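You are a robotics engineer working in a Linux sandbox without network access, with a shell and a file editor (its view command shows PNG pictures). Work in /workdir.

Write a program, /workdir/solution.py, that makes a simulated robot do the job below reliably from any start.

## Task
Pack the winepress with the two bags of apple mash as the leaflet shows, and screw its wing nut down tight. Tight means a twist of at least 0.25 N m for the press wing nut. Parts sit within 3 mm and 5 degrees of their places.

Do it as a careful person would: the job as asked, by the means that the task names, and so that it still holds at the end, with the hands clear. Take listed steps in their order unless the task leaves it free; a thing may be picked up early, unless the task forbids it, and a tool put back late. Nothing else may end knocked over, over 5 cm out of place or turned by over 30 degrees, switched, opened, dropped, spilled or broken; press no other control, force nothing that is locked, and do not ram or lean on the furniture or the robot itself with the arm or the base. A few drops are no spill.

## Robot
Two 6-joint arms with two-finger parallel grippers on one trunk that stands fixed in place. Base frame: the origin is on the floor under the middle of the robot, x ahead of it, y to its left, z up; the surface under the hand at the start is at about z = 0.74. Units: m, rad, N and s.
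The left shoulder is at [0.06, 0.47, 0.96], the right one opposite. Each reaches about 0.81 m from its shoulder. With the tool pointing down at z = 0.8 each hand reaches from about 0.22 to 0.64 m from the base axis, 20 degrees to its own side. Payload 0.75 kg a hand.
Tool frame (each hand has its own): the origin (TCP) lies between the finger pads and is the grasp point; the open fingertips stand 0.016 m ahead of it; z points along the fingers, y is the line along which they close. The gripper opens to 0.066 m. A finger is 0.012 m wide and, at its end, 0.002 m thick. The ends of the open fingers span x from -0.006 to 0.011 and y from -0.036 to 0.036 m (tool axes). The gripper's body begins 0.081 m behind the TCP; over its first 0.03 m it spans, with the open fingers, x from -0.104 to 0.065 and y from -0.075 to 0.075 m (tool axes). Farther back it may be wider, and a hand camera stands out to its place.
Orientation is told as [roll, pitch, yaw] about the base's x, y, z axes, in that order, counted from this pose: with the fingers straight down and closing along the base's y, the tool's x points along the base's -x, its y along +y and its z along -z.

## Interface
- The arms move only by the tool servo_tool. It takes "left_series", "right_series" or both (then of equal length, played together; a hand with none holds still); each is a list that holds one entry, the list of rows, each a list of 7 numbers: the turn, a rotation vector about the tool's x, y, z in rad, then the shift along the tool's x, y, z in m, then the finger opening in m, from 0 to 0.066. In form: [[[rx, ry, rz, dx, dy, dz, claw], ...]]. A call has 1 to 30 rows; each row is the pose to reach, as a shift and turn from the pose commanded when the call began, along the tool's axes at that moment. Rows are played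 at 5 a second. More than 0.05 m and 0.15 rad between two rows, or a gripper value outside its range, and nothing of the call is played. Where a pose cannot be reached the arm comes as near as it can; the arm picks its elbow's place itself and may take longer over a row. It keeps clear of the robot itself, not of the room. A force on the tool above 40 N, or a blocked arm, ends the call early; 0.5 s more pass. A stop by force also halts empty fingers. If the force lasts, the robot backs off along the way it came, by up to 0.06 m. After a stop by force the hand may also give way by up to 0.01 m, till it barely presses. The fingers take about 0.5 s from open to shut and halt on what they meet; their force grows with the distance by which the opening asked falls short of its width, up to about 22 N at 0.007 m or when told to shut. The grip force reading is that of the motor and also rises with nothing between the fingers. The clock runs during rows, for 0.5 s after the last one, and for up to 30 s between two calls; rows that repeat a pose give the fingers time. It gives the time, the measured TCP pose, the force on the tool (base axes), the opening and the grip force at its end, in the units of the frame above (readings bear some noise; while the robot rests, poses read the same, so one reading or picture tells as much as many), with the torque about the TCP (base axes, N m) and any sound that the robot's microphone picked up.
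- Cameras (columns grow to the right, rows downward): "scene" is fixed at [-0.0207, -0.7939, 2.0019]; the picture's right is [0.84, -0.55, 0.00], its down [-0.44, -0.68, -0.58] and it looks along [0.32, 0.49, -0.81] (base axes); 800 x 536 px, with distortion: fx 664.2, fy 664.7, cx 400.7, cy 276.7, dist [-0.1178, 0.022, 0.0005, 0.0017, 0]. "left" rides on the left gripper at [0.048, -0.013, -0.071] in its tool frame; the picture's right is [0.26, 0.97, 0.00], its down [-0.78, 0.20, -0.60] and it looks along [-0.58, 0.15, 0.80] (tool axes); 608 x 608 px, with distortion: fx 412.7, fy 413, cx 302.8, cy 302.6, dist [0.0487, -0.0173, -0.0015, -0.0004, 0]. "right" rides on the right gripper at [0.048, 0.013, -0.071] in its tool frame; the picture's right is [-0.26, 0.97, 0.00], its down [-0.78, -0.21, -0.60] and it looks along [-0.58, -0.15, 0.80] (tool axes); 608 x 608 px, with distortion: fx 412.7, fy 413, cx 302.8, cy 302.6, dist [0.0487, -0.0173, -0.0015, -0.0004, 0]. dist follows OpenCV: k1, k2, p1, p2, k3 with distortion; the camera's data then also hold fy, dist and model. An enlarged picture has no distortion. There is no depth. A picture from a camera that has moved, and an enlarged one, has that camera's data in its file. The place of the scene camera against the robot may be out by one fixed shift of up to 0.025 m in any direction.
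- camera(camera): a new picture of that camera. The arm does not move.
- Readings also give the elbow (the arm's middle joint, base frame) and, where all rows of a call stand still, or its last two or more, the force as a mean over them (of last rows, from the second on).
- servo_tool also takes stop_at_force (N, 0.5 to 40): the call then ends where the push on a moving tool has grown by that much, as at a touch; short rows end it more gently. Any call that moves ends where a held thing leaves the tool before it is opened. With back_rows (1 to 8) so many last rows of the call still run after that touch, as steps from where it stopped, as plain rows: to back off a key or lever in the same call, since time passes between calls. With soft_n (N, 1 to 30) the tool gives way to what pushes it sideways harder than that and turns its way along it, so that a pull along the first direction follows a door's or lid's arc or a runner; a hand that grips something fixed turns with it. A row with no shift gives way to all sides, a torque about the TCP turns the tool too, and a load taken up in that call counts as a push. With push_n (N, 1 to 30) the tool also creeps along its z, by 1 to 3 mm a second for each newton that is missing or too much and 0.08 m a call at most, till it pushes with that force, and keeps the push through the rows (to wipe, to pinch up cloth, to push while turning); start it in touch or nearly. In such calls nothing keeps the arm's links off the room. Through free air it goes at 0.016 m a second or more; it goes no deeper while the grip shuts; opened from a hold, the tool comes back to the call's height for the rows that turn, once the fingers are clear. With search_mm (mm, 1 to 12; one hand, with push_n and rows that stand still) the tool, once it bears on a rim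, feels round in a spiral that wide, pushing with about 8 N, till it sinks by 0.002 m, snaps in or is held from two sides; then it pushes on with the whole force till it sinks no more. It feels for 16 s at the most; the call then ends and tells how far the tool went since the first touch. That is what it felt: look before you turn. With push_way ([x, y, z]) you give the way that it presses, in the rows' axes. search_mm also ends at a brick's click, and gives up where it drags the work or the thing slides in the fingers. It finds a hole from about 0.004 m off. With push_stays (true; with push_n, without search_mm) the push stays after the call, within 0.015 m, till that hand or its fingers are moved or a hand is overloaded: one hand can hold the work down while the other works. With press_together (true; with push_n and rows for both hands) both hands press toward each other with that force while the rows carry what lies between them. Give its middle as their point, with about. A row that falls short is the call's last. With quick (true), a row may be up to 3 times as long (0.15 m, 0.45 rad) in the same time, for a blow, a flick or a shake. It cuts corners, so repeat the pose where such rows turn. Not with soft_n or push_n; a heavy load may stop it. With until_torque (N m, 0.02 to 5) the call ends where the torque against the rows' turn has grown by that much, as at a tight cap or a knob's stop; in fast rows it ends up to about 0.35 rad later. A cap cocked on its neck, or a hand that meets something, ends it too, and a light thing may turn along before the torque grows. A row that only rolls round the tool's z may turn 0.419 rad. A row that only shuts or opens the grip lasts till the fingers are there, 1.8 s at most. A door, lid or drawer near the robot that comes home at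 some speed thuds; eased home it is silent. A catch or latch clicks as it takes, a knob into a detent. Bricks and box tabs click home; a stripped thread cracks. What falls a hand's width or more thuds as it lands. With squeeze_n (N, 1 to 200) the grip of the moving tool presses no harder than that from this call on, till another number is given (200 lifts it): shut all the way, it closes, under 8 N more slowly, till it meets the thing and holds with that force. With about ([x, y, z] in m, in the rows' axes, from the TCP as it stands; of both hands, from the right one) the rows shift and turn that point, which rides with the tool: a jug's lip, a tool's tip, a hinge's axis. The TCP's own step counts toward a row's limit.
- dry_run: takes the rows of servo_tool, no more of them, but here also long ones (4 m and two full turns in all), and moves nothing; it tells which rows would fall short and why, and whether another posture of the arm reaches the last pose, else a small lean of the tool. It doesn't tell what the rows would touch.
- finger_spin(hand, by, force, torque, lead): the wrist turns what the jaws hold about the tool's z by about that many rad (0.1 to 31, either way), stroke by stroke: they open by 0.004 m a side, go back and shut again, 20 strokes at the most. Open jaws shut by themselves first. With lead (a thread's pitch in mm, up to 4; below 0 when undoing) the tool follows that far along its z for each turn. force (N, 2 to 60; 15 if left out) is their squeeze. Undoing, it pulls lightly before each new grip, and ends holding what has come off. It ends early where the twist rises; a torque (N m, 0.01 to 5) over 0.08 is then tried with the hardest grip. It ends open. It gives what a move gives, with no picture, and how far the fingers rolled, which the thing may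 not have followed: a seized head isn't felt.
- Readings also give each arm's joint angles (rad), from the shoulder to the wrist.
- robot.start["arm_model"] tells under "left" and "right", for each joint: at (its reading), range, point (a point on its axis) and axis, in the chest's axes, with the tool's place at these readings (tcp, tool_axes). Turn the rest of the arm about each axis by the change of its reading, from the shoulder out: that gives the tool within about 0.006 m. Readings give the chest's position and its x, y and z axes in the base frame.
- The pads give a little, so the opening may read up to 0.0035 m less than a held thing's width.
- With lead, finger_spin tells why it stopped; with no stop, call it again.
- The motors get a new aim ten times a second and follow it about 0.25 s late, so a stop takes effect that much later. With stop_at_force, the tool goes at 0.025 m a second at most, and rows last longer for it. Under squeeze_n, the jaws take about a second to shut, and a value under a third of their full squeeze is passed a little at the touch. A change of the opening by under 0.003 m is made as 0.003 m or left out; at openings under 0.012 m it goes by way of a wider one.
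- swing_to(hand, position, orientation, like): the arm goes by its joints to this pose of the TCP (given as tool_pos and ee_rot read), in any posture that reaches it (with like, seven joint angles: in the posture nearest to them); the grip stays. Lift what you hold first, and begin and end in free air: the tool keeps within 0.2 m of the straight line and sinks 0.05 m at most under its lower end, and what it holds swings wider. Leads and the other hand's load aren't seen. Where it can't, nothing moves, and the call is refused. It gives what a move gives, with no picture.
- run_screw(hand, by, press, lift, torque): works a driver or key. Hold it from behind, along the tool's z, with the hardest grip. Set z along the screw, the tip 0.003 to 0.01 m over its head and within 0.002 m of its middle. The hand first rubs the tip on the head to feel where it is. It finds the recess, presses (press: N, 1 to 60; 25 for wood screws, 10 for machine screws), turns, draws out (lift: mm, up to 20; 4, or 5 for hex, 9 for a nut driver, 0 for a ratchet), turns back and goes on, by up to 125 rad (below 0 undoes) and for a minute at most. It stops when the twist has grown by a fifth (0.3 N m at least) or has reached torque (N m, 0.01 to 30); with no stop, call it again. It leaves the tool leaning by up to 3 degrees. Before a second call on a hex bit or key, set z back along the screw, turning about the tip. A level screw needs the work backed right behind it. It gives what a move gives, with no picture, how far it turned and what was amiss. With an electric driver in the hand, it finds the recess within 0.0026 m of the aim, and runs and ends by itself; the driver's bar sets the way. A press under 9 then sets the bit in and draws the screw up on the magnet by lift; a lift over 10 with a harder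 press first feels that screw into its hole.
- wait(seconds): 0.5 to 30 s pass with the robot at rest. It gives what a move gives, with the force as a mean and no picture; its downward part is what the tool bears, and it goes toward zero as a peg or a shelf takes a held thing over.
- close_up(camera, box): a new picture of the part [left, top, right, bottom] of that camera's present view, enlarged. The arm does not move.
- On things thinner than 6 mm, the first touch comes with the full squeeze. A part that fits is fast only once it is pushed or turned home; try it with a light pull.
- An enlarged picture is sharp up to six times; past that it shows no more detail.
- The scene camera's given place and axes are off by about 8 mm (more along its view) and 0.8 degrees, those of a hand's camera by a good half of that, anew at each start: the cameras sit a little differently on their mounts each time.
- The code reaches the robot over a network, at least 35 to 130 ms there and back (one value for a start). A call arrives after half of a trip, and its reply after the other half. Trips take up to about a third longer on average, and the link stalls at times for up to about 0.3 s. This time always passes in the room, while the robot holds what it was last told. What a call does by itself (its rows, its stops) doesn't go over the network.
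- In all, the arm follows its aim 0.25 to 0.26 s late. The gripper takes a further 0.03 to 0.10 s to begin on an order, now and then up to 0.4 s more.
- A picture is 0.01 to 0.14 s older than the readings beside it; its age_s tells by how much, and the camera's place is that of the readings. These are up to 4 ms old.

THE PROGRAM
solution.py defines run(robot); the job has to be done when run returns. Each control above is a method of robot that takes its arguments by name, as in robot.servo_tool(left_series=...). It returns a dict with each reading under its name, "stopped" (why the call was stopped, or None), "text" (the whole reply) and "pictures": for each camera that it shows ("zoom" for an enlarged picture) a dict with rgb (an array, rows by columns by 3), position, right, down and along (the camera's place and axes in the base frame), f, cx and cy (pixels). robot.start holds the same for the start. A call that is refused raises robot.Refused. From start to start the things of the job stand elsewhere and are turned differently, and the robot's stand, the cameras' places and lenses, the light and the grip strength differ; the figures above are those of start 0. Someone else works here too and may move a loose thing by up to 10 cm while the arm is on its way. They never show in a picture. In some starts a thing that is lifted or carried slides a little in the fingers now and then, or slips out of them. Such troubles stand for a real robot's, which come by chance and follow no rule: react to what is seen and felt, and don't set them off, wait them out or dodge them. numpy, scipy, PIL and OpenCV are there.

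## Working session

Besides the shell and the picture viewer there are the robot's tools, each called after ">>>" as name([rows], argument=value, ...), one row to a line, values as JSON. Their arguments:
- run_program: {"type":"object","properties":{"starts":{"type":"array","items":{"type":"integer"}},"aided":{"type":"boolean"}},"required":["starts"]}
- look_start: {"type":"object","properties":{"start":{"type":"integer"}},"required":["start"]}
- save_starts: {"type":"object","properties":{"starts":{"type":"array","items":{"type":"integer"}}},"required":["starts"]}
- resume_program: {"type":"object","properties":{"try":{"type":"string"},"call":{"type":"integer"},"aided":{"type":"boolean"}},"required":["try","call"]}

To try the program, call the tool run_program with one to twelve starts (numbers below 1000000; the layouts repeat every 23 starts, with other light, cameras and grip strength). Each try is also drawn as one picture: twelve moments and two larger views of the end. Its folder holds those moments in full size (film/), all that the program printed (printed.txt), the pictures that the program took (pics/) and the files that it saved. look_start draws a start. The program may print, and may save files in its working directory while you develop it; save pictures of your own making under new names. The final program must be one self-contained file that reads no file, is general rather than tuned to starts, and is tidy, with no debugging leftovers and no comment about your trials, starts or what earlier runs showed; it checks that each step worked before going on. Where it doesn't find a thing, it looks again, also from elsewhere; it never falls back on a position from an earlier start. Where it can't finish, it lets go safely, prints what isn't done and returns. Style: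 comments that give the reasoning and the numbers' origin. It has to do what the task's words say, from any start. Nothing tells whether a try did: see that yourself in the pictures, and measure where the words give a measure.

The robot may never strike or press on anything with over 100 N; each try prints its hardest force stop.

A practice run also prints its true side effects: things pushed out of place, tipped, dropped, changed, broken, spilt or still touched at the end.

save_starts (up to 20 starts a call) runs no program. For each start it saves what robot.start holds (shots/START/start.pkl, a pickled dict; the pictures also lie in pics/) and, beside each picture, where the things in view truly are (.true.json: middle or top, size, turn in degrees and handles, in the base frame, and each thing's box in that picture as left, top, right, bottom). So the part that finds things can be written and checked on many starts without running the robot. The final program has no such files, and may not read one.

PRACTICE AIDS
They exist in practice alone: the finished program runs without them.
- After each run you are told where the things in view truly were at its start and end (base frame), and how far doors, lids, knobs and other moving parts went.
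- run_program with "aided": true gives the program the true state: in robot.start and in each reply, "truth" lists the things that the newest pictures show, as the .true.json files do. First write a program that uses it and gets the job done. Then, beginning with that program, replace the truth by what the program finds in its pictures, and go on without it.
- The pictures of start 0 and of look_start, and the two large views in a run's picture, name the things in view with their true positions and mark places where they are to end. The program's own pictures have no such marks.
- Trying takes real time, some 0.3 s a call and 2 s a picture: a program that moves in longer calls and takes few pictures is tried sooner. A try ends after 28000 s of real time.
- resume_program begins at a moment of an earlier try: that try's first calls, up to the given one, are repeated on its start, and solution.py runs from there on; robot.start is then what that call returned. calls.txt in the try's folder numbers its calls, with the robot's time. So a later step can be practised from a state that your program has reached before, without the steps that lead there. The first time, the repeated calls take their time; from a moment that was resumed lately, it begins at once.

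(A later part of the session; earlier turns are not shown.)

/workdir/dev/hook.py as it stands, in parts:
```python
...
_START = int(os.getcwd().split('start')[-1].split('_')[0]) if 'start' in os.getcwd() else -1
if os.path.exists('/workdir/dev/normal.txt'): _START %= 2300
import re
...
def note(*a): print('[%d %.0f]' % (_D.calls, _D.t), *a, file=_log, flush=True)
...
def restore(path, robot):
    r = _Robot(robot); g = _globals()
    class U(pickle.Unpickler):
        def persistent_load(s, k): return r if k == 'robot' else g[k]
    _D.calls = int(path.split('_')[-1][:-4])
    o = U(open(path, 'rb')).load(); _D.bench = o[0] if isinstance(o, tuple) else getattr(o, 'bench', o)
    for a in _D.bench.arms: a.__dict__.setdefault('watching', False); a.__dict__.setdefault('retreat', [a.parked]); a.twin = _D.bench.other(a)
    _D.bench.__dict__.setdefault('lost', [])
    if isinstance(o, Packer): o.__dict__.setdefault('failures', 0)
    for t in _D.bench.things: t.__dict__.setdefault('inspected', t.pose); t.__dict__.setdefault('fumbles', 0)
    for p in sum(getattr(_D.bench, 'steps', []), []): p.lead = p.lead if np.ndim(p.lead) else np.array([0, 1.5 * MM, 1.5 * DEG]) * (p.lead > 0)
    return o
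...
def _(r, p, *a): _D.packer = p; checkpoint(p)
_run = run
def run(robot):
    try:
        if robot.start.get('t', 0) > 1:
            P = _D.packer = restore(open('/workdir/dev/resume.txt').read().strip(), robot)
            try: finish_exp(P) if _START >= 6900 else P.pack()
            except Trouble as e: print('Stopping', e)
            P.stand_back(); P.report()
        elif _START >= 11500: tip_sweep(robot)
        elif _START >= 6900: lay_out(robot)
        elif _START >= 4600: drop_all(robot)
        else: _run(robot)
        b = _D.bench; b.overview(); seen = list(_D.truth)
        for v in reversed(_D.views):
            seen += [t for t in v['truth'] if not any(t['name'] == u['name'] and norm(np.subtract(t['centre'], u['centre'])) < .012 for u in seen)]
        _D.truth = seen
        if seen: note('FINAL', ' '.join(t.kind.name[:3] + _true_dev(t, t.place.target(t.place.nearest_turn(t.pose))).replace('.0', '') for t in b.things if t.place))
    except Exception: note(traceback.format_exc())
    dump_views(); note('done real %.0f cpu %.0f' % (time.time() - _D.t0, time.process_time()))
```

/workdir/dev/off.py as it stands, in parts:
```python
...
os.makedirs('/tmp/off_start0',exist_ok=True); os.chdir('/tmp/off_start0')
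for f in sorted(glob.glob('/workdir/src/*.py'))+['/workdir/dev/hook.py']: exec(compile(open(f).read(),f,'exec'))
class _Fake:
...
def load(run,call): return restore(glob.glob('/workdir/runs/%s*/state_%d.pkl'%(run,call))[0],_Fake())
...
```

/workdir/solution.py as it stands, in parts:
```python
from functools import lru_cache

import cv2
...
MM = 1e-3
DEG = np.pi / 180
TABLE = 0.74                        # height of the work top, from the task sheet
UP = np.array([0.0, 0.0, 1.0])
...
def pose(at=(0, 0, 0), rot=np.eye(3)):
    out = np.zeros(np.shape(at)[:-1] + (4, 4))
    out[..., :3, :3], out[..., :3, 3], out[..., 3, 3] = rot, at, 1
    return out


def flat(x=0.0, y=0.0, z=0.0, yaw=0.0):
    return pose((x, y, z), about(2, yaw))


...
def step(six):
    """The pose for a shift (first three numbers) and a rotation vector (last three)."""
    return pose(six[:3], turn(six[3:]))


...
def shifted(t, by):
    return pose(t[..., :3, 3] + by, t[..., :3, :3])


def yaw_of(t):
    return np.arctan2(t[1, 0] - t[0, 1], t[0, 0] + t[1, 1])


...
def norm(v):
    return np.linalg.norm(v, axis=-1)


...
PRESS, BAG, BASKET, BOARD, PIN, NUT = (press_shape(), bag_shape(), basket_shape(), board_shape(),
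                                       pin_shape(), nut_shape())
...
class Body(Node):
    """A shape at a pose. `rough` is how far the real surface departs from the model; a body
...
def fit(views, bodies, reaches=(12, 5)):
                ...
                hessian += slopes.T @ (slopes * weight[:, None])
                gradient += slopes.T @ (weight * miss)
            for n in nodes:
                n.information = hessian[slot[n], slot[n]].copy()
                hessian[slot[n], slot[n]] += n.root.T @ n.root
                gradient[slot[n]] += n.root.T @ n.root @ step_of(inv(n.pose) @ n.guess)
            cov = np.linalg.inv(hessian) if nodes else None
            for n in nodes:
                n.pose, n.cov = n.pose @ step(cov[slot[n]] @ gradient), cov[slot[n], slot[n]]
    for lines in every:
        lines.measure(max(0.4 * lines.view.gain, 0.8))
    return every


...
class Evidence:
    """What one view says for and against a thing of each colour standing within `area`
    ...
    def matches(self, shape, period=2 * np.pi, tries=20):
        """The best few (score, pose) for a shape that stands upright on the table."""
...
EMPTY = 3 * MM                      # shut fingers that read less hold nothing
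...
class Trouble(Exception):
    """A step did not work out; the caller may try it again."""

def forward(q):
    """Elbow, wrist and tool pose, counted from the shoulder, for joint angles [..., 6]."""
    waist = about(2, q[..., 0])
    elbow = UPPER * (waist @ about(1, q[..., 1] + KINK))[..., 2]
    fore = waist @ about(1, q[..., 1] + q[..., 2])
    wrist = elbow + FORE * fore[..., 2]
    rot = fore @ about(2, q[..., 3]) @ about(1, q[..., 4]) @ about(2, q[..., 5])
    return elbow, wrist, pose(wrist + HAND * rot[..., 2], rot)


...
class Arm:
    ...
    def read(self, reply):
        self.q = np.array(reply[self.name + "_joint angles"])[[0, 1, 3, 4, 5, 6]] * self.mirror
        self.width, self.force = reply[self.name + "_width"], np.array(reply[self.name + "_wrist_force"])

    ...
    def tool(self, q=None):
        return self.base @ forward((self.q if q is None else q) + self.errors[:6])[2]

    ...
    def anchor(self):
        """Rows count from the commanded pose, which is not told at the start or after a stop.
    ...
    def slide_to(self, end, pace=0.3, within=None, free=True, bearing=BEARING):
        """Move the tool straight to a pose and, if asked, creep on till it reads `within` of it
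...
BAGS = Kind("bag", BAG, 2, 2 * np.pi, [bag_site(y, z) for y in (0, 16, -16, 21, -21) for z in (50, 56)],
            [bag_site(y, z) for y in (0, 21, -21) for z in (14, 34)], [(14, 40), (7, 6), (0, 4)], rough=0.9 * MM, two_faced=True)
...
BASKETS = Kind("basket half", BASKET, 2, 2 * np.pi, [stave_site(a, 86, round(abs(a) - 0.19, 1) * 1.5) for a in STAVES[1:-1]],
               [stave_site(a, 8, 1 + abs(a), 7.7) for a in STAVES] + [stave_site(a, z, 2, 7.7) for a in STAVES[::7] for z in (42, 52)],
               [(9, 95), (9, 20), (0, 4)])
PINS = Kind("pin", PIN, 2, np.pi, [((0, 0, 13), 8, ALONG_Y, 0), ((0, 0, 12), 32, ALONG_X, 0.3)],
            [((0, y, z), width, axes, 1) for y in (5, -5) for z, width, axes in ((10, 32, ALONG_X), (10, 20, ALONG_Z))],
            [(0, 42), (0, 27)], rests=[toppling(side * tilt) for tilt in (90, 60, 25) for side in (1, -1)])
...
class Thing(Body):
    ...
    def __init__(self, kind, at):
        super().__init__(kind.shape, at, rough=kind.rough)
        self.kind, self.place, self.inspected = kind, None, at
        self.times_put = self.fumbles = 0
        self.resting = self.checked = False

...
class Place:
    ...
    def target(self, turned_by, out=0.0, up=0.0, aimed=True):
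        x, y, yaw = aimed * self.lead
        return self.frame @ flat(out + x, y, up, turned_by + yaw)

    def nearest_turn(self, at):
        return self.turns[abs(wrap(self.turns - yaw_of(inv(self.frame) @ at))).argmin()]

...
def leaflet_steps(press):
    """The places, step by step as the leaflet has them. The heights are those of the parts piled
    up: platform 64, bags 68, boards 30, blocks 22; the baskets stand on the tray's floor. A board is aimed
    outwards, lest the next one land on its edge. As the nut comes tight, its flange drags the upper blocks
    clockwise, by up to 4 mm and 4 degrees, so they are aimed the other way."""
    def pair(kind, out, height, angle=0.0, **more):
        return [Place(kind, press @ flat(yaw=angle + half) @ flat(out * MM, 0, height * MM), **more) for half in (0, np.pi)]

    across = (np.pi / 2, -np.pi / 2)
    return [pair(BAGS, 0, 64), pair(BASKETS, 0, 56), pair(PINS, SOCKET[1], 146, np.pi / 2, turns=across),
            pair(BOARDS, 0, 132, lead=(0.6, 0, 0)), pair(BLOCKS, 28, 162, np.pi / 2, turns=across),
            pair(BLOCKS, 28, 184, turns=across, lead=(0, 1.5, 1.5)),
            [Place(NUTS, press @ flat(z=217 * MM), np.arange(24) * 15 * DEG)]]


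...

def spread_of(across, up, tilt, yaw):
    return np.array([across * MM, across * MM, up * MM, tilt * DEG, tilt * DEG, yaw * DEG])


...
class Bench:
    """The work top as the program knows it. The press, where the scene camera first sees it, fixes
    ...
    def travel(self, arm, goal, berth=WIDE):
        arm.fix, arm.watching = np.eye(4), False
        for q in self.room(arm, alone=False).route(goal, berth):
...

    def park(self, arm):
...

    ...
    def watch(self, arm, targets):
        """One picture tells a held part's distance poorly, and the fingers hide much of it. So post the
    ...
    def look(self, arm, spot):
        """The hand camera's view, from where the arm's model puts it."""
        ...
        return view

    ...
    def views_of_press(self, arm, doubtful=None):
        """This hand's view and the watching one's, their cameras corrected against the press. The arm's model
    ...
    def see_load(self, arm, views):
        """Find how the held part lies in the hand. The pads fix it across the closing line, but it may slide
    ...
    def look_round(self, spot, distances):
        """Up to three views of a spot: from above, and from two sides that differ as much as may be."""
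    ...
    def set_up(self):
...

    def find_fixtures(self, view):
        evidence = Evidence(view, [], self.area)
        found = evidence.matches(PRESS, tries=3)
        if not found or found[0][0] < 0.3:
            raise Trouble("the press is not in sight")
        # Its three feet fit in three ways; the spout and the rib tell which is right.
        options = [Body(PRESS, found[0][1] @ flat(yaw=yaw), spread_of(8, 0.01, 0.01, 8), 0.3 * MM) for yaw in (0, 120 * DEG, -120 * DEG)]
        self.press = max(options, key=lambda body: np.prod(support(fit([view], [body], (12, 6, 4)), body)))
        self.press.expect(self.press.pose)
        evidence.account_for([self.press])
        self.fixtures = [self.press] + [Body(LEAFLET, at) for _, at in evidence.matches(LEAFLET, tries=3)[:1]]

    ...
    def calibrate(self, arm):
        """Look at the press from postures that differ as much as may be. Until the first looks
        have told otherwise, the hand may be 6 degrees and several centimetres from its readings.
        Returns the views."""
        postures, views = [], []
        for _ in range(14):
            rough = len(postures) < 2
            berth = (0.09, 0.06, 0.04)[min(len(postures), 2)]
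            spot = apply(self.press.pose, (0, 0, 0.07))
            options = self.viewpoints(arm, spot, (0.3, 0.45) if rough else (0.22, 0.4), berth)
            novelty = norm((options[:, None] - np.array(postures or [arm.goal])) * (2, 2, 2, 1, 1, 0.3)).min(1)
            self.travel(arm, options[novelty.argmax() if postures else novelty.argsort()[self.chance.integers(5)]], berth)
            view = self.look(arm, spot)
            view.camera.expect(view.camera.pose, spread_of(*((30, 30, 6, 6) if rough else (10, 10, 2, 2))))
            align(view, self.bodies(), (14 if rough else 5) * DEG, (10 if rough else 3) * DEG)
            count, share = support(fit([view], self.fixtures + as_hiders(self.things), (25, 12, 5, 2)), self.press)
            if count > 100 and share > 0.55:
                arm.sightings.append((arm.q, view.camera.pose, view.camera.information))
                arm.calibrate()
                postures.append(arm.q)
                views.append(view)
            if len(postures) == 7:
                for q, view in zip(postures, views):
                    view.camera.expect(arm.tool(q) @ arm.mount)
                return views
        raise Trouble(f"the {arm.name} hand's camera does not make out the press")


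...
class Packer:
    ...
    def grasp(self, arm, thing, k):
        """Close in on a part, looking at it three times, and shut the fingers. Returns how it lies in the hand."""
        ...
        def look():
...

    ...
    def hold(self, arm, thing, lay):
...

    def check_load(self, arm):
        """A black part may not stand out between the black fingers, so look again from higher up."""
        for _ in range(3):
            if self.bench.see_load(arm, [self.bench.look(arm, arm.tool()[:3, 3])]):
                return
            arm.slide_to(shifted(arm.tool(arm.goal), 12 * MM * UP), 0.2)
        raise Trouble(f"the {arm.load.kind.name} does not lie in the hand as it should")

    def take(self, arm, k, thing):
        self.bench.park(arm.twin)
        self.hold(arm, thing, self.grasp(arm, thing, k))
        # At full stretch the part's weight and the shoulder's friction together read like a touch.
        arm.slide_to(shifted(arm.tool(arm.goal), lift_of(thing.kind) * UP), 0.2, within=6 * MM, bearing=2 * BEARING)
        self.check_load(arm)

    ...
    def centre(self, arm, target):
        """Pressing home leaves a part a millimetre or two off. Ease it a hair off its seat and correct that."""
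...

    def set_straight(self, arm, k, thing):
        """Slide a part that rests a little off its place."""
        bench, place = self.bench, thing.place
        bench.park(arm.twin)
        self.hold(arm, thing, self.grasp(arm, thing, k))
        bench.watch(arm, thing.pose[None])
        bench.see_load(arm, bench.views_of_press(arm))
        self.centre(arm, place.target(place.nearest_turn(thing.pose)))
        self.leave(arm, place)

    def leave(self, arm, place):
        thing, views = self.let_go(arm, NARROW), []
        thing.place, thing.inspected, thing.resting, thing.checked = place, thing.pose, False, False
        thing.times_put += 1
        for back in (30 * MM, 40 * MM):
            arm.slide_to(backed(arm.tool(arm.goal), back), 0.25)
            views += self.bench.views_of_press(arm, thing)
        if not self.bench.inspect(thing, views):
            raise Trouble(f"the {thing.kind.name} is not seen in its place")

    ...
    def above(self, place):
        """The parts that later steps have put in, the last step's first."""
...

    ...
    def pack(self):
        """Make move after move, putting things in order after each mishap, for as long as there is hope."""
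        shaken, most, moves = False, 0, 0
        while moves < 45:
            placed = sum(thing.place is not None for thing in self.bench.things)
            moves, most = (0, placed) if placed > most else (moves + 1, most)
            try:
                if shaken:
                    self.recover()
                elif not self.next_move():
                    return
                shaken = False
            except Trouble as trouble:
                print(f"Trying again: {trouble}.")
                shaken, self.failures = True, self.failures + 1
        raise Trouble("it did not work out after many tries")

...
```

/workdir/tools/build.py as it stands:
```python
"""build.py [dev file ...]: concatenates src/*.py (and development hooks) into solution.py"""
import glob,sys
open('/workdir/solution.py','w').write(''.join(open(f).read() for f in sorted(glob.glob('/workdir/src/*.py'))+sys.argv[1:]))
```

```bash
cd /workdir && mkdir -p bak/12 && cp src/* bak/12/ && python3 - <<'E'
import sys; sys.path.insert(0,'/workdir/tools'); from ed import *
sub('10','from functools import lru_cache\n','''"""Packs the winepress as its leaflet shows and screws the wing nut down.

The order is: two bags, two basket halves, two pins, two half boards, two blocks across the boards'
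cleats, two blocks across those, and the wing nut.

Every thing has a solid model whose edges are fitted to the pictures. The scene camera finds the
things roughly. The arms' readings are out by degrees, so each arm is first calibrated by looking at
the press. A part is then taken and led into its place under the hand's camera, while the other hand
watches from the side. It is measured once it is let go, and again when its step is finished. What
slips, is moved or sits badly is looked for and put right before the work goes on.

Numbers are in m, rad and N unless they are scaled by MM or DEG. The sizes of the things and of the
fingers were measured in pictures; the hand's body and the limits of a move are the task sheet's.
"""
from functools import lru_cache
''')
cut('80','    def check_load(self, arm):','    def take(self','''    def check_load(self, arm):
        """A dark part may not stand out between the black fingers, so look again from higher up. A pin
        may not show even then; the fingers feel it, and two cameras will see it over the press."""
        for _ in range(3):
            if self.bench.see_load(arm, [self.bench.look(arm, arm.tool()[:3, 3])]):
                return
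            arm.slide_to(shifted(arm.tool(arm.goal), 12 * MM * UP), 0.2)
        if arm.load.kind is not PINS or arm.width < EMPTY:
            raise Trouble(f"the {arm.load.kind.name} does not lie in the hand as it should")

''')
cut('80','    def set_straight(self','    def leave(self','''    def set_straight(self, arm, k, thing):
        """Slide a part that rests a little off its place. If it crept as it was let go after an
        earlier such try, it will do so again, so aim off by most of that."""
        bench, place = self.bench, thing.place
        bench.park(arm.twin)
        self.hold(arm, thing, self.grasp(arm, thing, k))
        bench.watch(arm, thing.pose[None])
        bench.see_load(arm, bench.views_of_press(arm))
        self.centre(arm, shifted(place.target(place.nearest_turn(thing.pose)), -0.8 * thing.creep))
        held_at = thing.middle
        self.leave(arm, place)
        thing.creep = np.clip(thing.middle - held_at, -2 * MM, 2 * MM) * (1, 1, 0)

''')
sub('55','''        self.kind, self.place, self.inspected = kind, None, at
''','''        self.kind, self.place, self.inspected, self.creep = kind, None, at, np.zeros(3)
''')
sub('55','''    up: platform 64, bags 68, boards 30, blocks 22; the baskets stand on the tray's floor. A board is aimed
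    outwards, lest the next one land on its edge. As the nut comes tight, its flange drags the upper blocks
    clockwise, by up to 4 mm and 4 degrees, so they are aimed the other way."""''','''    up: platform 64, bags 68, boards 30, blocks 22; the baskets stand on the tray's floor. A bag is aimed
    outwards since it settles towards the rib, and a board lest the next one land on its edge. As the nut
    comes tight, its flange drags the upper blocks clockwise by a few mm and degrees, so they are aimed the other way."""''')
sub('55','return [pair(BAGS, 0, 64), pair(BASKETS','return [pair(BAGS, 0, 64, lead=(0.5, 0, 0)), pair(BASKETS')
cut('70','    def find_fixtures(self, view):','        # Its three feet','''    def spot_press(self, evidence):
        """Roughly where the press stands. If the scene camera doesn't show it plainly, the hands look from
        high above. Uncalibrated as they are, they serve best to tell which of its doubtful matches is meant."""
        found = evidence.matches(PRESS, tries=3)
        if found and found[0][0] > PLAIN_MATCH:
            return found[0][1]
        for y in (0.15, -0.15):
            views = self.look_round(np.array([0.45, y, TABLE + 0.15]), (0.35, 0.45))
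            for arm in self.arms:
                self.park(arm)
            for view in views:
                for score, at in Evidence(view, [], self.area).matches(PRESS, tries=3):
                    if score > PLAIN_MATCH:
                        return next((match for _, match in found if norm((match - at)[:3, 3]) < 0.08), at)
        raise Trouble("the press is not in sight")

    def find_fixtures(self, view):
        evidence = Evidence(view, [], self.area)
        at = self.spot_press(evidence)
''')
sub('70','Body(PRESS, found[0][1] @ flat(yaw=yaw)','Body(PRESS, at @ flat(yaw=yaw)')
sub('70','''def spread_of(across''','''PLAIN_MATCH = 0.3                   # least score at which the press counts as seen; a perfect match gives 1


def spread_of(across''')
sub('70','''            self.travel(arm, options[novelty.argmax() if postures else novelty.argsort()[self.chance.integers(5)]], berth)
''','''            try:
                self.travel(arm, options[novelty.argmax() if postures else novelty.argsort()[self.chance.integers(5)]], berth)
            except Trouble:             # another posture will do as well
                arm.anchor()
                continue
''')
sub('50','''def forward(q):''','''# A search or a fit that is left with nothing to work on ends in one of the others. That must not
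# leave a part hanging in the hand, so it is dealt with like any step that did not work out.
SETBACKS = (Trouble, ValueError, IndexError, cv2.error)


def forward(q):''')
sub('80','''            except Trouble as trouble:
                print(f"Trying again''','''            except SETBACKS as trouble:
                print(f"Trying again''')
sub('80','''            except Trouble as trouble:
                print(f"Could not''','''            except SETBACKS as trouble:
                print(f"Could not''')
sub('80','''    except Trouble as trouble:
        print(f"Stopping''','''    except SETBACKS as trouble:
        print(f"Stopping''')
sub('40','''                n.pose, n.cov = n.pose @ step(cov[slot[n]] @ gradient), cov[slot[n], slot[n]]''','''                n.pose = n.pose @ step(cov[slot[n]] @ gradient)''')
# hook: force the press search for starts >= 13800
sub('/workdir/dev/hook.py','_run = run\n','''_spot = Bench.spot_press
def _sp(b, evidence):
    global PLAIN_MATCH
    found = evidence.matches(PRESS, tries=3); note('press scores', [round(f[0], 2) for f in found])
    if _RAW < 13800: return _spot(b, evidence)
    evidence.matches, keep = (lambda *a, **k: [(0.1, f[1]) for f in found] if _RAW % 2 else []), evidence.matches
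    try: at = _spot(b, evidence); note('SPOTTED', at[:3, 3], yaw_of(at) / DEG, 'scene', found[0][1][:3, 3], yaw_of(found[0][1]) / DEG); return at
    finally: evidence.matches = keep
Bench.spot_press = _sp
_run = run
''')
sub('/workdir/dev/hook.py',"if os.path.exists('/workdir/dev/normal.txt')","_RAW = _START\nif os.path.exists('/workdir/dev/normal.txt')")
sub('/workdir/dev/hook.py',"        elif _START >= 11500: tip_sweep","        elif _RAW >= 13800: Bench(robot).set_up()\n        elif _START >= 11500: tip_sweep")
sub('/workdir/dev/hook.py',"t.__dict__.setdefault('fumbles', 0)","t.__dict__.setdefault('fumbles', 0); t.__dict__.setdefault('creep', np.zeros(3))")
E
grep -n "\.cov\b" src/* dev/hook.py dev/util.py; python3 tools/build.py dev/hook.py && python3 -c "import ast;ast.parse(open('solution.py').read())" && echo ok; rm -rf runs/03[0-7]_*/pics; echo $((13800%23)) $((13801%23)) $((13804%23)) $((13809%23))
```

```text
ok
0 1 4 9
```

>>> run_program(starts=[13800,13801,13804,13809])

```text
start 13800: the program ran to its end; ended at 19 s after 12 calls; force stops 0; side effects: none; picture: runs/041_start13800/film.png
truly, at the start (base frame, m): apple mash bag middle [0.354, 0.063, 0.774], turned 133.0 degrees; basket half middle [0.536, 0.263, 0.785], turned 139.0 degrees; locking pin middle [0.407, -0.336, 0.768], turned -101.0 degrees; press board middle [0.366, 0.344, 0.755], turned -150.0 degrees; press block middle [0.33, -0.373, 0.751], turned -104.0 degrees; press block middle [0.508, -0.301, 0.751], turned -154.0 degrees; apple mash bag middle [0.468, 0.05, 0.774], turned 68.0 degrees; basket half middle [0.691, -0.431, 0.785], turned 94.0 degrees; locking pin middle [0.397, -0.387, 0.768], turned -101.0 degrees; press board middle [0.358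, 0.204, 0.755], turned 5.0 degrees; press block middle [0.582, -0.215, 0.751], turned -136.0 degrees; press block middle [0.686, -0.282, 0.751], turned 172.0 degrees; press wing nut middle [0.341, -0.118, 0.757], turned -118.0 degrees; pin holder middle [0.402, -0.361, 0.755], turned -101.0 degrees
truly, at the end (base frame, m): apple mash bag middle [0.354, 0.063, 0.774], turned 133.0 degrees; basket half middle [0.536, 0.263, 0.785], turned 139.0 degrees; locking pin middle [0.407, -0.336, 0.768], turned -101.0 degrees; press board middle [0.366, 0.344, 0.755], turned -150.0 degrees; press block middle [0.33, -0.373, 0.751], turned -104.0 degrees; press block middle [0.508, -0.301, 0.751], turned -154.0 degrees; apple mash bag middle [0.468, 0.05, 0.774], turned 68.0 degrees; basket half middle [0.691, -0.431, 0.785], turned 94.0 degrees; locking pin middle [0.397, -0.387, 0.768], turned -101.0 degrees; press board middle [0.358, 0.204, 0.755], turned 5.0 degrees; press block middle [0.582, -0.215, 0.751], turned -136.0 degrees; press block middle [0.686, -0.282, 0.751], turned 172.0 degrees; press wing nut middle [0.341, -0.118, 0.757], turned -118.0 degrees

start 13801: the program ran to its end; ended at 19 s after 12 calls; force stops 0; side effects: none; picture: runs/041_start13801/film.png
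truly, at the start (base frame, m): apple mash bag middle [0.346, 0.088, 0.774], turned 105.0 degrees; basket half middle [0.637, 0.295, 0.785], turned 75.0 degrees; locking pin middle [0.321, -0.141, 0.768], turned -74.0 degrees; press board middle [0.337, 0.264, 0.755], turned -51.0 degrees; press block middle [0.313, -0.429, 0.751], turned -124.0 degrees; press block middle [0.586, -0.325, 0.751], turned -85.0 degrees; apple mash bag middle [0.54, 0.122, 0.774], turned -48.0 degrees; basket half middle [0.597, -0.14, 0.785], turned 73.0 degrees; locking pin middle [0.335, -0.191, 0.768], turned -74.0 degrees; press board middle [0.462, 0.316, 0.755], turned -68.0 degrees; press block middle [0.47, -0.283, 0.751], turned -1.0 degrees; press block middle [0.506, -0.381, 0.751], turned 98.0 degrees; press wing nut middle [0.452, -0.201, 0.757], turned 20.0 degrees; pin holder middle [0.328, -0.166, 0.755], turned -74.0 degrees
truly, at the end (base frame, m): apple mash bag middle [0.346, 0.088, 0.774], turned 105.0 degrees; basket half middle [0.637, 0.295, 0.785], turned 75.0 degrees; locking pin middle [0.321, -0.141, 0.768], turned -74.0 degrees; press board middle [0.337, 0.264, 0.755], turned -51.0 degrees; press block middle [0.313, -0.429, 0.751], turned -124.0 degrees; press block middle [0.586, -0.325, 0.751], turned -85.0 degrees; apple mash bag middle [0.54, 0.122, 0.774], turned -48.0 degrees; basket half middle [0.597, -0.14, 0.785], turned 73.0 degrees; locking pin middle [0.335, -0.191, 0.768], turned -74.0 degrees; press board middle [0.462, 0.316, 0.755], turned -68.0 degrees; press block middle [0.47, -0.283, 0.751], turned -1.0 degrees; press block middle [0.506, -0.381, 0.751], turned 98.0 degrees; press wing nut middle [0.452, -0.201, 0.757], turned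 20.0 degrees; pin holder middle [0.328, -0.166, 0.755], turned -74.0 degrees

start 13804: the program ran to its end; ended at 19 s after 12 calls; force stops 0; side effects: none; picture: runs/041_start13804/film.png
truly, at the start (base frame, m): apple mash bag middle [0.337, 0.039, 0.774], turned 159.0 degrees; basket half middle [0.589, -0.053, 0.785], turned -66.0 degrees; locking pin middle [0.331, -0.259, 0.768], turned -107.0 degrees; press board middle [0.545, 0.103, 0.755], turned -23.0 degrees; press block middle [0.51, -0.582, 0.751], turned 40.0 degrees; press block middle [0.647, -0.42, 0.751], turned -102.0 degrees; apple mash bag middle [0.287, 0.211, 0.774], turned -90.0 degrees; basket half middle [0.55, -0.395, 0.785], turned 90.0 degrees; locking pin middle [0.316, -0.308, 0.768], turned -107.0 degrees; press board middle [0.568, 0.245, 0.755], turned 71.0 degrees; press block middle [0.376, -0.544, 0.751], turned -84.0 degrees; press block middle [0.307, -0.468, 0.751], turned 53.0 degrees; press wing nut middle [0.459, -0.325, 0.757], turned 79.0 degrees; pin holder middle [0.323, -0.284, 0.755], turned -107.0 degrees
truly, at the end (base frame, m): apple mash bag middle [0.337, 0.039, 0.774], turned 159.0 degrees; basket half middle [0.589, -0.053, 0.785], turned -66.0 degrees; locking pin middle [0.331, -0.259, 0.768], turned -107.0 degrees; press board middle [0.545, 0.103, 0.755], turned -23.0 degrees; press block middle [0.51, -0.582, 0.751], turned 40.0 degrees; press block middle [0.647, -0.42, 0.751], turned -102.0 degrees; apple mash bag middle [0.287, 0.211, 0.774], turned -90.0 degrees; basket half middle [0.55, -0.395, 0.785], turned 90.0 degrees; locking pin middle [0.316, -0.308, 0.768], turned -107.0 degrees; press board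 middle [0.568, 0.245, 0.755], turned 71.0 degrees; press block middle [0.376, -0.544, 0.751], turned -84.0 degrees; press block middle [0.307, -0.468, 0.751], turned 53.0 degrees; press wing nut middle [0.459, -0.325, 0.757], turned 79.0 degrees; pin holder middle [0.323, -0.284, 0.755], turned -107.0 degrees

start 13809: the program ran to its end; ended at 19 s after 12 calls; force stops 0; side effects: none; picture: runs/041_start13809/film.png
truly, at the start (base frame, m): apple mash bag middle [0.467, 0.164, 0.774], turned -113.0 degrees; basket half middle [0.623, 0.087, 0.785], turned -29.0 degrees; locking pin middle [0.434, -0.232, 0.768], turned -90.0 degrees; press board middle [0.426, 0.337, 0.755], turned -81.0 degrees; press block middle [0.475, -0.569, 0.751], turned -66.0 degrees; press block middle [0.5, -0.471, 0.751], turned 32.0 degrees; apple mash bag middle [0.391, -0.061, 0.774], turned 125.0 degrees; basket half middle [0.662, -0.47, 0.785], turned 20.0 degrees; locking pin middle [0.434, -0.284, 0.768], turned -90.0 degrees; press board middle [0.686, 0.258, 0.755], turned 1.0 degrees; press block middle [0.375, -0.496, 0.751], turned -85.0 degrees; press block middle [0.361, -0.232, 0.751], turned -112.0 degrees; press wing nut middle [0.608, -0.265, 0.757], turned 50.0 degrees; pin holder middle [0.434, -0.258, 0.755], turned -90.0 degrees
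truly, at the end (base frame, m): apple mash bag middle [0.467, 0.164, 0.774], turned -113.0 degrees; basket half middle [0.623, 0.087, 0.785], turned -29.0 degrees; locking pin middle [0.434, -0.232, 0.768], turned -90.0 degrees; press board middle [0.426, 0.337, 0.755], turned -81.0 degrees; press block middle [0.475, -0.569, 0.751], turned -66.0 degrees; press block middle [0.5, -0.471, 0.751], turned 32.0 degrees; apple mash bag middle [0.391, -0.061, 0.774], turned 125.0 degrees; basket half middle [0.662, -0.47, 0.785], turned 20.0 degrees; locking pin middle [0.434, -0.284, 0.768], turned -90.0 degrees; press board middle [0.686, 0.258, 0.755], turned 1.0 degrees; press block middle [0.375, -0.496, 0.751], turned -85.0 degrees; press block middle [0.361, -0.232, 0.751], turned -112.0 degrees; press wing nut middle [0.608, -0.265, 0.757], turned 50.0 degrees
```

```bash
cd /workdir && cat runs/041_start13800/log.txt | tail -20; cat runs/041_start13800/printed.txt
```

```text
    at = self.spot_press(evidence)
  File "solution.py", line 2999, in _sp
    try: at = _spot(b, evidence); note('SPOTTED', at[:3, 3], yaw_of(at) / DEG, 'scene', found[0][1][:3, 3], yaw_of(found[0][1]) / DEG); return at
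              ~~~~~^^^^^^^^^^^^^
  File "solution.py", line 1937, in spot_press
    views = self.look_round(np.array([0.45, y, TABLE + 0.15]), (0.35, 0.45))
  File "solution.py", line 2728, in wrapped
    r = orig(*a, **k); f(r, *a, **k); return r
  File "solution.py", line 1811, in look_round
    views.append(self.look(arm, spot))
                 ~~~~~~~~~^^^^^^^^^^^
  File "solution.py", line 2728, in wrapped
    r = orig(*a, **k); f(r, *a, **k); return r
                       ~^^^^^^^^^^^^
  File "solution.py", line 2982, in _
    press=b.press.pose, things=[(t.kind.name, t.pose, bool(t.place), t is arm.load) for t in b.things]))
          ^^^^^^^
AttributeError: 'Bench' object has no attribute 'press'

[12 19] done real 14 cpu 2
```

```bash
cd /workdir && python3 - <<'E'
import sys; sys.path.insert(0,'/workdir/tools'); from ed import *
sub('/workdir/dev/hook.py',"press=b.press.pose, things","press=getattr(getattr(b, 'press', 0), 'pose', 0), things")
E
python3 tools/build.py dev/hook.py; grep "press scores" runs/041*/log.txt
```

```text
runs/041_start13800/log.txt:[9 10] press scores [0.8, -0.04, -0.05]
runs/041_start13801/log.txt:[9 10] press scores [0.84, -0.03, -0.05]
runs/041_start13804/log.txt:[9 10] press scores [0.84, -0.03, -0.06]
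runs/041_start13809/log.txt:[9 10] press scores [0.81, 0.26, -0.07]
```

>>> run_program(starts=[13800,13801])

```text
start 13800: the program ran to its end; ended at 188 s after 70 calls; force stops 0; side effects: none; picture: runs/042_start13800/film.png
truly, at the start (base frame, m): apple mash bag middle [0.354, 0.063, 0.774], turned 133.0 degrees; basket half middle [0.536, 0.263, 0.785], turned 139.0 degrees; locking pin middle [0.407, -0.336, 0.768], turned -101.0 degrees; press board middle [0.366, 0.344, 0.755], turned -150.0 degrees; press block middle [0.33, -0.373, 0.751], turned -104.0 degrees; press block middle [0.508, -0.301, 0.751], turned -154.0 degrees; apple mash bag middle [0.468, 0.05, 0.774], turned 68.0 degrees; basket half middle [0.691, -0.431, 0.785], turned 94.0 degrees; locking pin middle [0.397, -0.387, 0.768], turned -101.0 degrees; press board middle [0.358, 0.204, 0.755], turned 5.0 degrees; press block middle [0.582, -0.215, 0.751], turned -136.0 degrees; press block middle [0.686, -0.282, 0.751], turned 172.0 degrees; press wing nut middle [0.341, -0.118, 0.757], turned -118.0 degrees; pin holder middle [0.402, -0.361, 0.755], turned -101.0 degrees
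truly, at the end (base frame, m): apple mash bag middle [0.354, 0.063, 0.774], turned 133.0 degrees; basket half middle [0.536, 0.263, 0.785], turned 139.0 degrees; locking pin middle [0.407, -0.336, 0.768], turned -101.0 degrees; press board middle [0.366, 0.344, 0.755], turned -150.0 degrees; press block middle [0.33, -0.373, 0.751], turned -104.0 degrees; press block middle [0.508, -0.301, 0.751], turned -154.0 degrees; apple mash bag middle [0.468, 0.05, 0.774], turned 68.0 degrees; basket half middle [0.691, -0.431, 0.785], turned 94.0 degrees; locking pin middle [0.397, -0.387, 0.768], turned -101.0 degrees; press board middle [0.358, 0.204, 0.755], turned 5.0 degrees; press block middle [0.582, -0.215, 0.751], turned -136.0 degrees; press block middle [0.686, -0.282, 0.751], turned 172.0 degrees; press wing nut middle [0.341, -0.118, 0.757], turned -118.0 degrees

start 13801: the program ran to its end; ended at 168 s after 67 calls; force stops 0; side effects: none; picture: runs/042_start13801/film.png
truly, at the start (base frame, m): apple mash bag middle [0.346, 0.088, 0.774], turned 105.0 degrees; basket half middle [0.637, 0.295, 0.785], turned 75.0 degrees; locking pin middle [0.321, -0.141, 0.768], turned -74.0 degrees; press board middle [0.337, 0.264, 0.755], turned -51.0 degrees; press block middle [0.313, -0.429, 0.751], turned -124.0 degrees; press block middle [0.586, -0.325, 0.751], turned -85.0 degrees; apple mash bag middle [0.54, 0.122, 0.774], turned -48.0 degrees; basket half middle [0.597, -0.14, 0.785], turned 73.0 degrees; locking pin middle [0.335, -0.191, 0.768], turned -74.0 degrees; press board middle [0.462, 0.316, 0.755], turned -68.0 degrees; press block middle [0.47, -0.283, 0.751], turned -1.0 degrees; press block middle [0.506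, -0.381, 0.751], turned 98.0 degrees; press wing nut middle [0.452, -0.201, 0.757], turned 20.0 degrees; pin holder middle [0.328, -0.166, 0.755], turned -74.0 degrees
truly, at the end (base frame, m): apple mash bag middle [0.346, 0.088, 0.774], turned 105.0 degrees; basket half middle [0.637, 0.295, 0.785], turned 75.0 degrees; locking pin middle [0.321, -0.141, 0.768], turned -74.0 degrees; press board middle [0.337, 0.264, 0.755], turned -51.0 degrees; press block middle [0.313, -0.429, 0.751], turned -124.0 degrees; press block middle [0.586, -0.325, 0.751], turned -85.0 degrees; apple mash bag middle [0.54, 0.122, 0.774], turned -48.0 degrees; basket half middle [0.597, -0.14, 0.785], turned 73.0 degrees; locking pin middle [0.335, -0.191, 0.768], turned -74.0 degrees; press board middle [0.462, 0.316, 0.755], turned -68.0 degrees; press block middle [0.47, -0.283, 0.751], turned -1.0 degrees; press block middle [0.506, -0.381, 0.751], turned 98.0 degrees; press wing nut middle [0.452, -0.201, 0.757], turned 20.0 degrees; pin holder middle [0.328, -0.166, 0.755], turned -74.0 degrees
```

```bash
cd /workdir && for s in 13800 13801; do grep -vE "^\[[0-9 ]+\]     " runs/042_start$s/log.txt | cut -c1-170 | grep -v "calib f" ; grep -c "calib f" runs/042_start$s/log.txt; done
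```

```text
[9 10] press scores [0.8, -0.04, -0.05]
[18 37] EXAMINE [0.45 0.15 0.89] 3
[20 46] SPOTTED [ 0.51 -0.1   0.74] 119.99999999999999 scene [ 0.53 -0.09  0.74] 0.0
[20 46] survey f36 press [ 0.52 -0.09] 4.2 area [ 0.3   1.05 -0.77  0.6 ] cpu 11 missing []
[69 184] set up; errors boa? win? boa? blo? blo? blo? pin? blo? bag? bag? bas? bas? pin? pin? area [ 0.26  1.05 -0.78  0.61] cpu 20
[70 184] done real 116 cpu 20
17
[9 10] press scores [0.84, -0.03, -0.05]
[18 36] EXAMINE [0.45 0.15 0.89] 3
[20 44] SPOTTED [ 0.46 -0.06  0.74] 119.99999999999999 scene [ 0.46 -0.06  0.74] 119.99999999999999
[20 44] survey f34 press [ 0.46 -0.06] 0.3 area [ 0.23  0.98 -0.74  0.62] cpu 10 missing []
[66 165] set up; errors win? boa? boa? bag? bag? blo? blo? blo? bas? blo? bas? pin? pin? pin? area [ 0.23  0.97 -0.73  0.63] cpu 18
[67 165] done real 107 cpu 18
18
```

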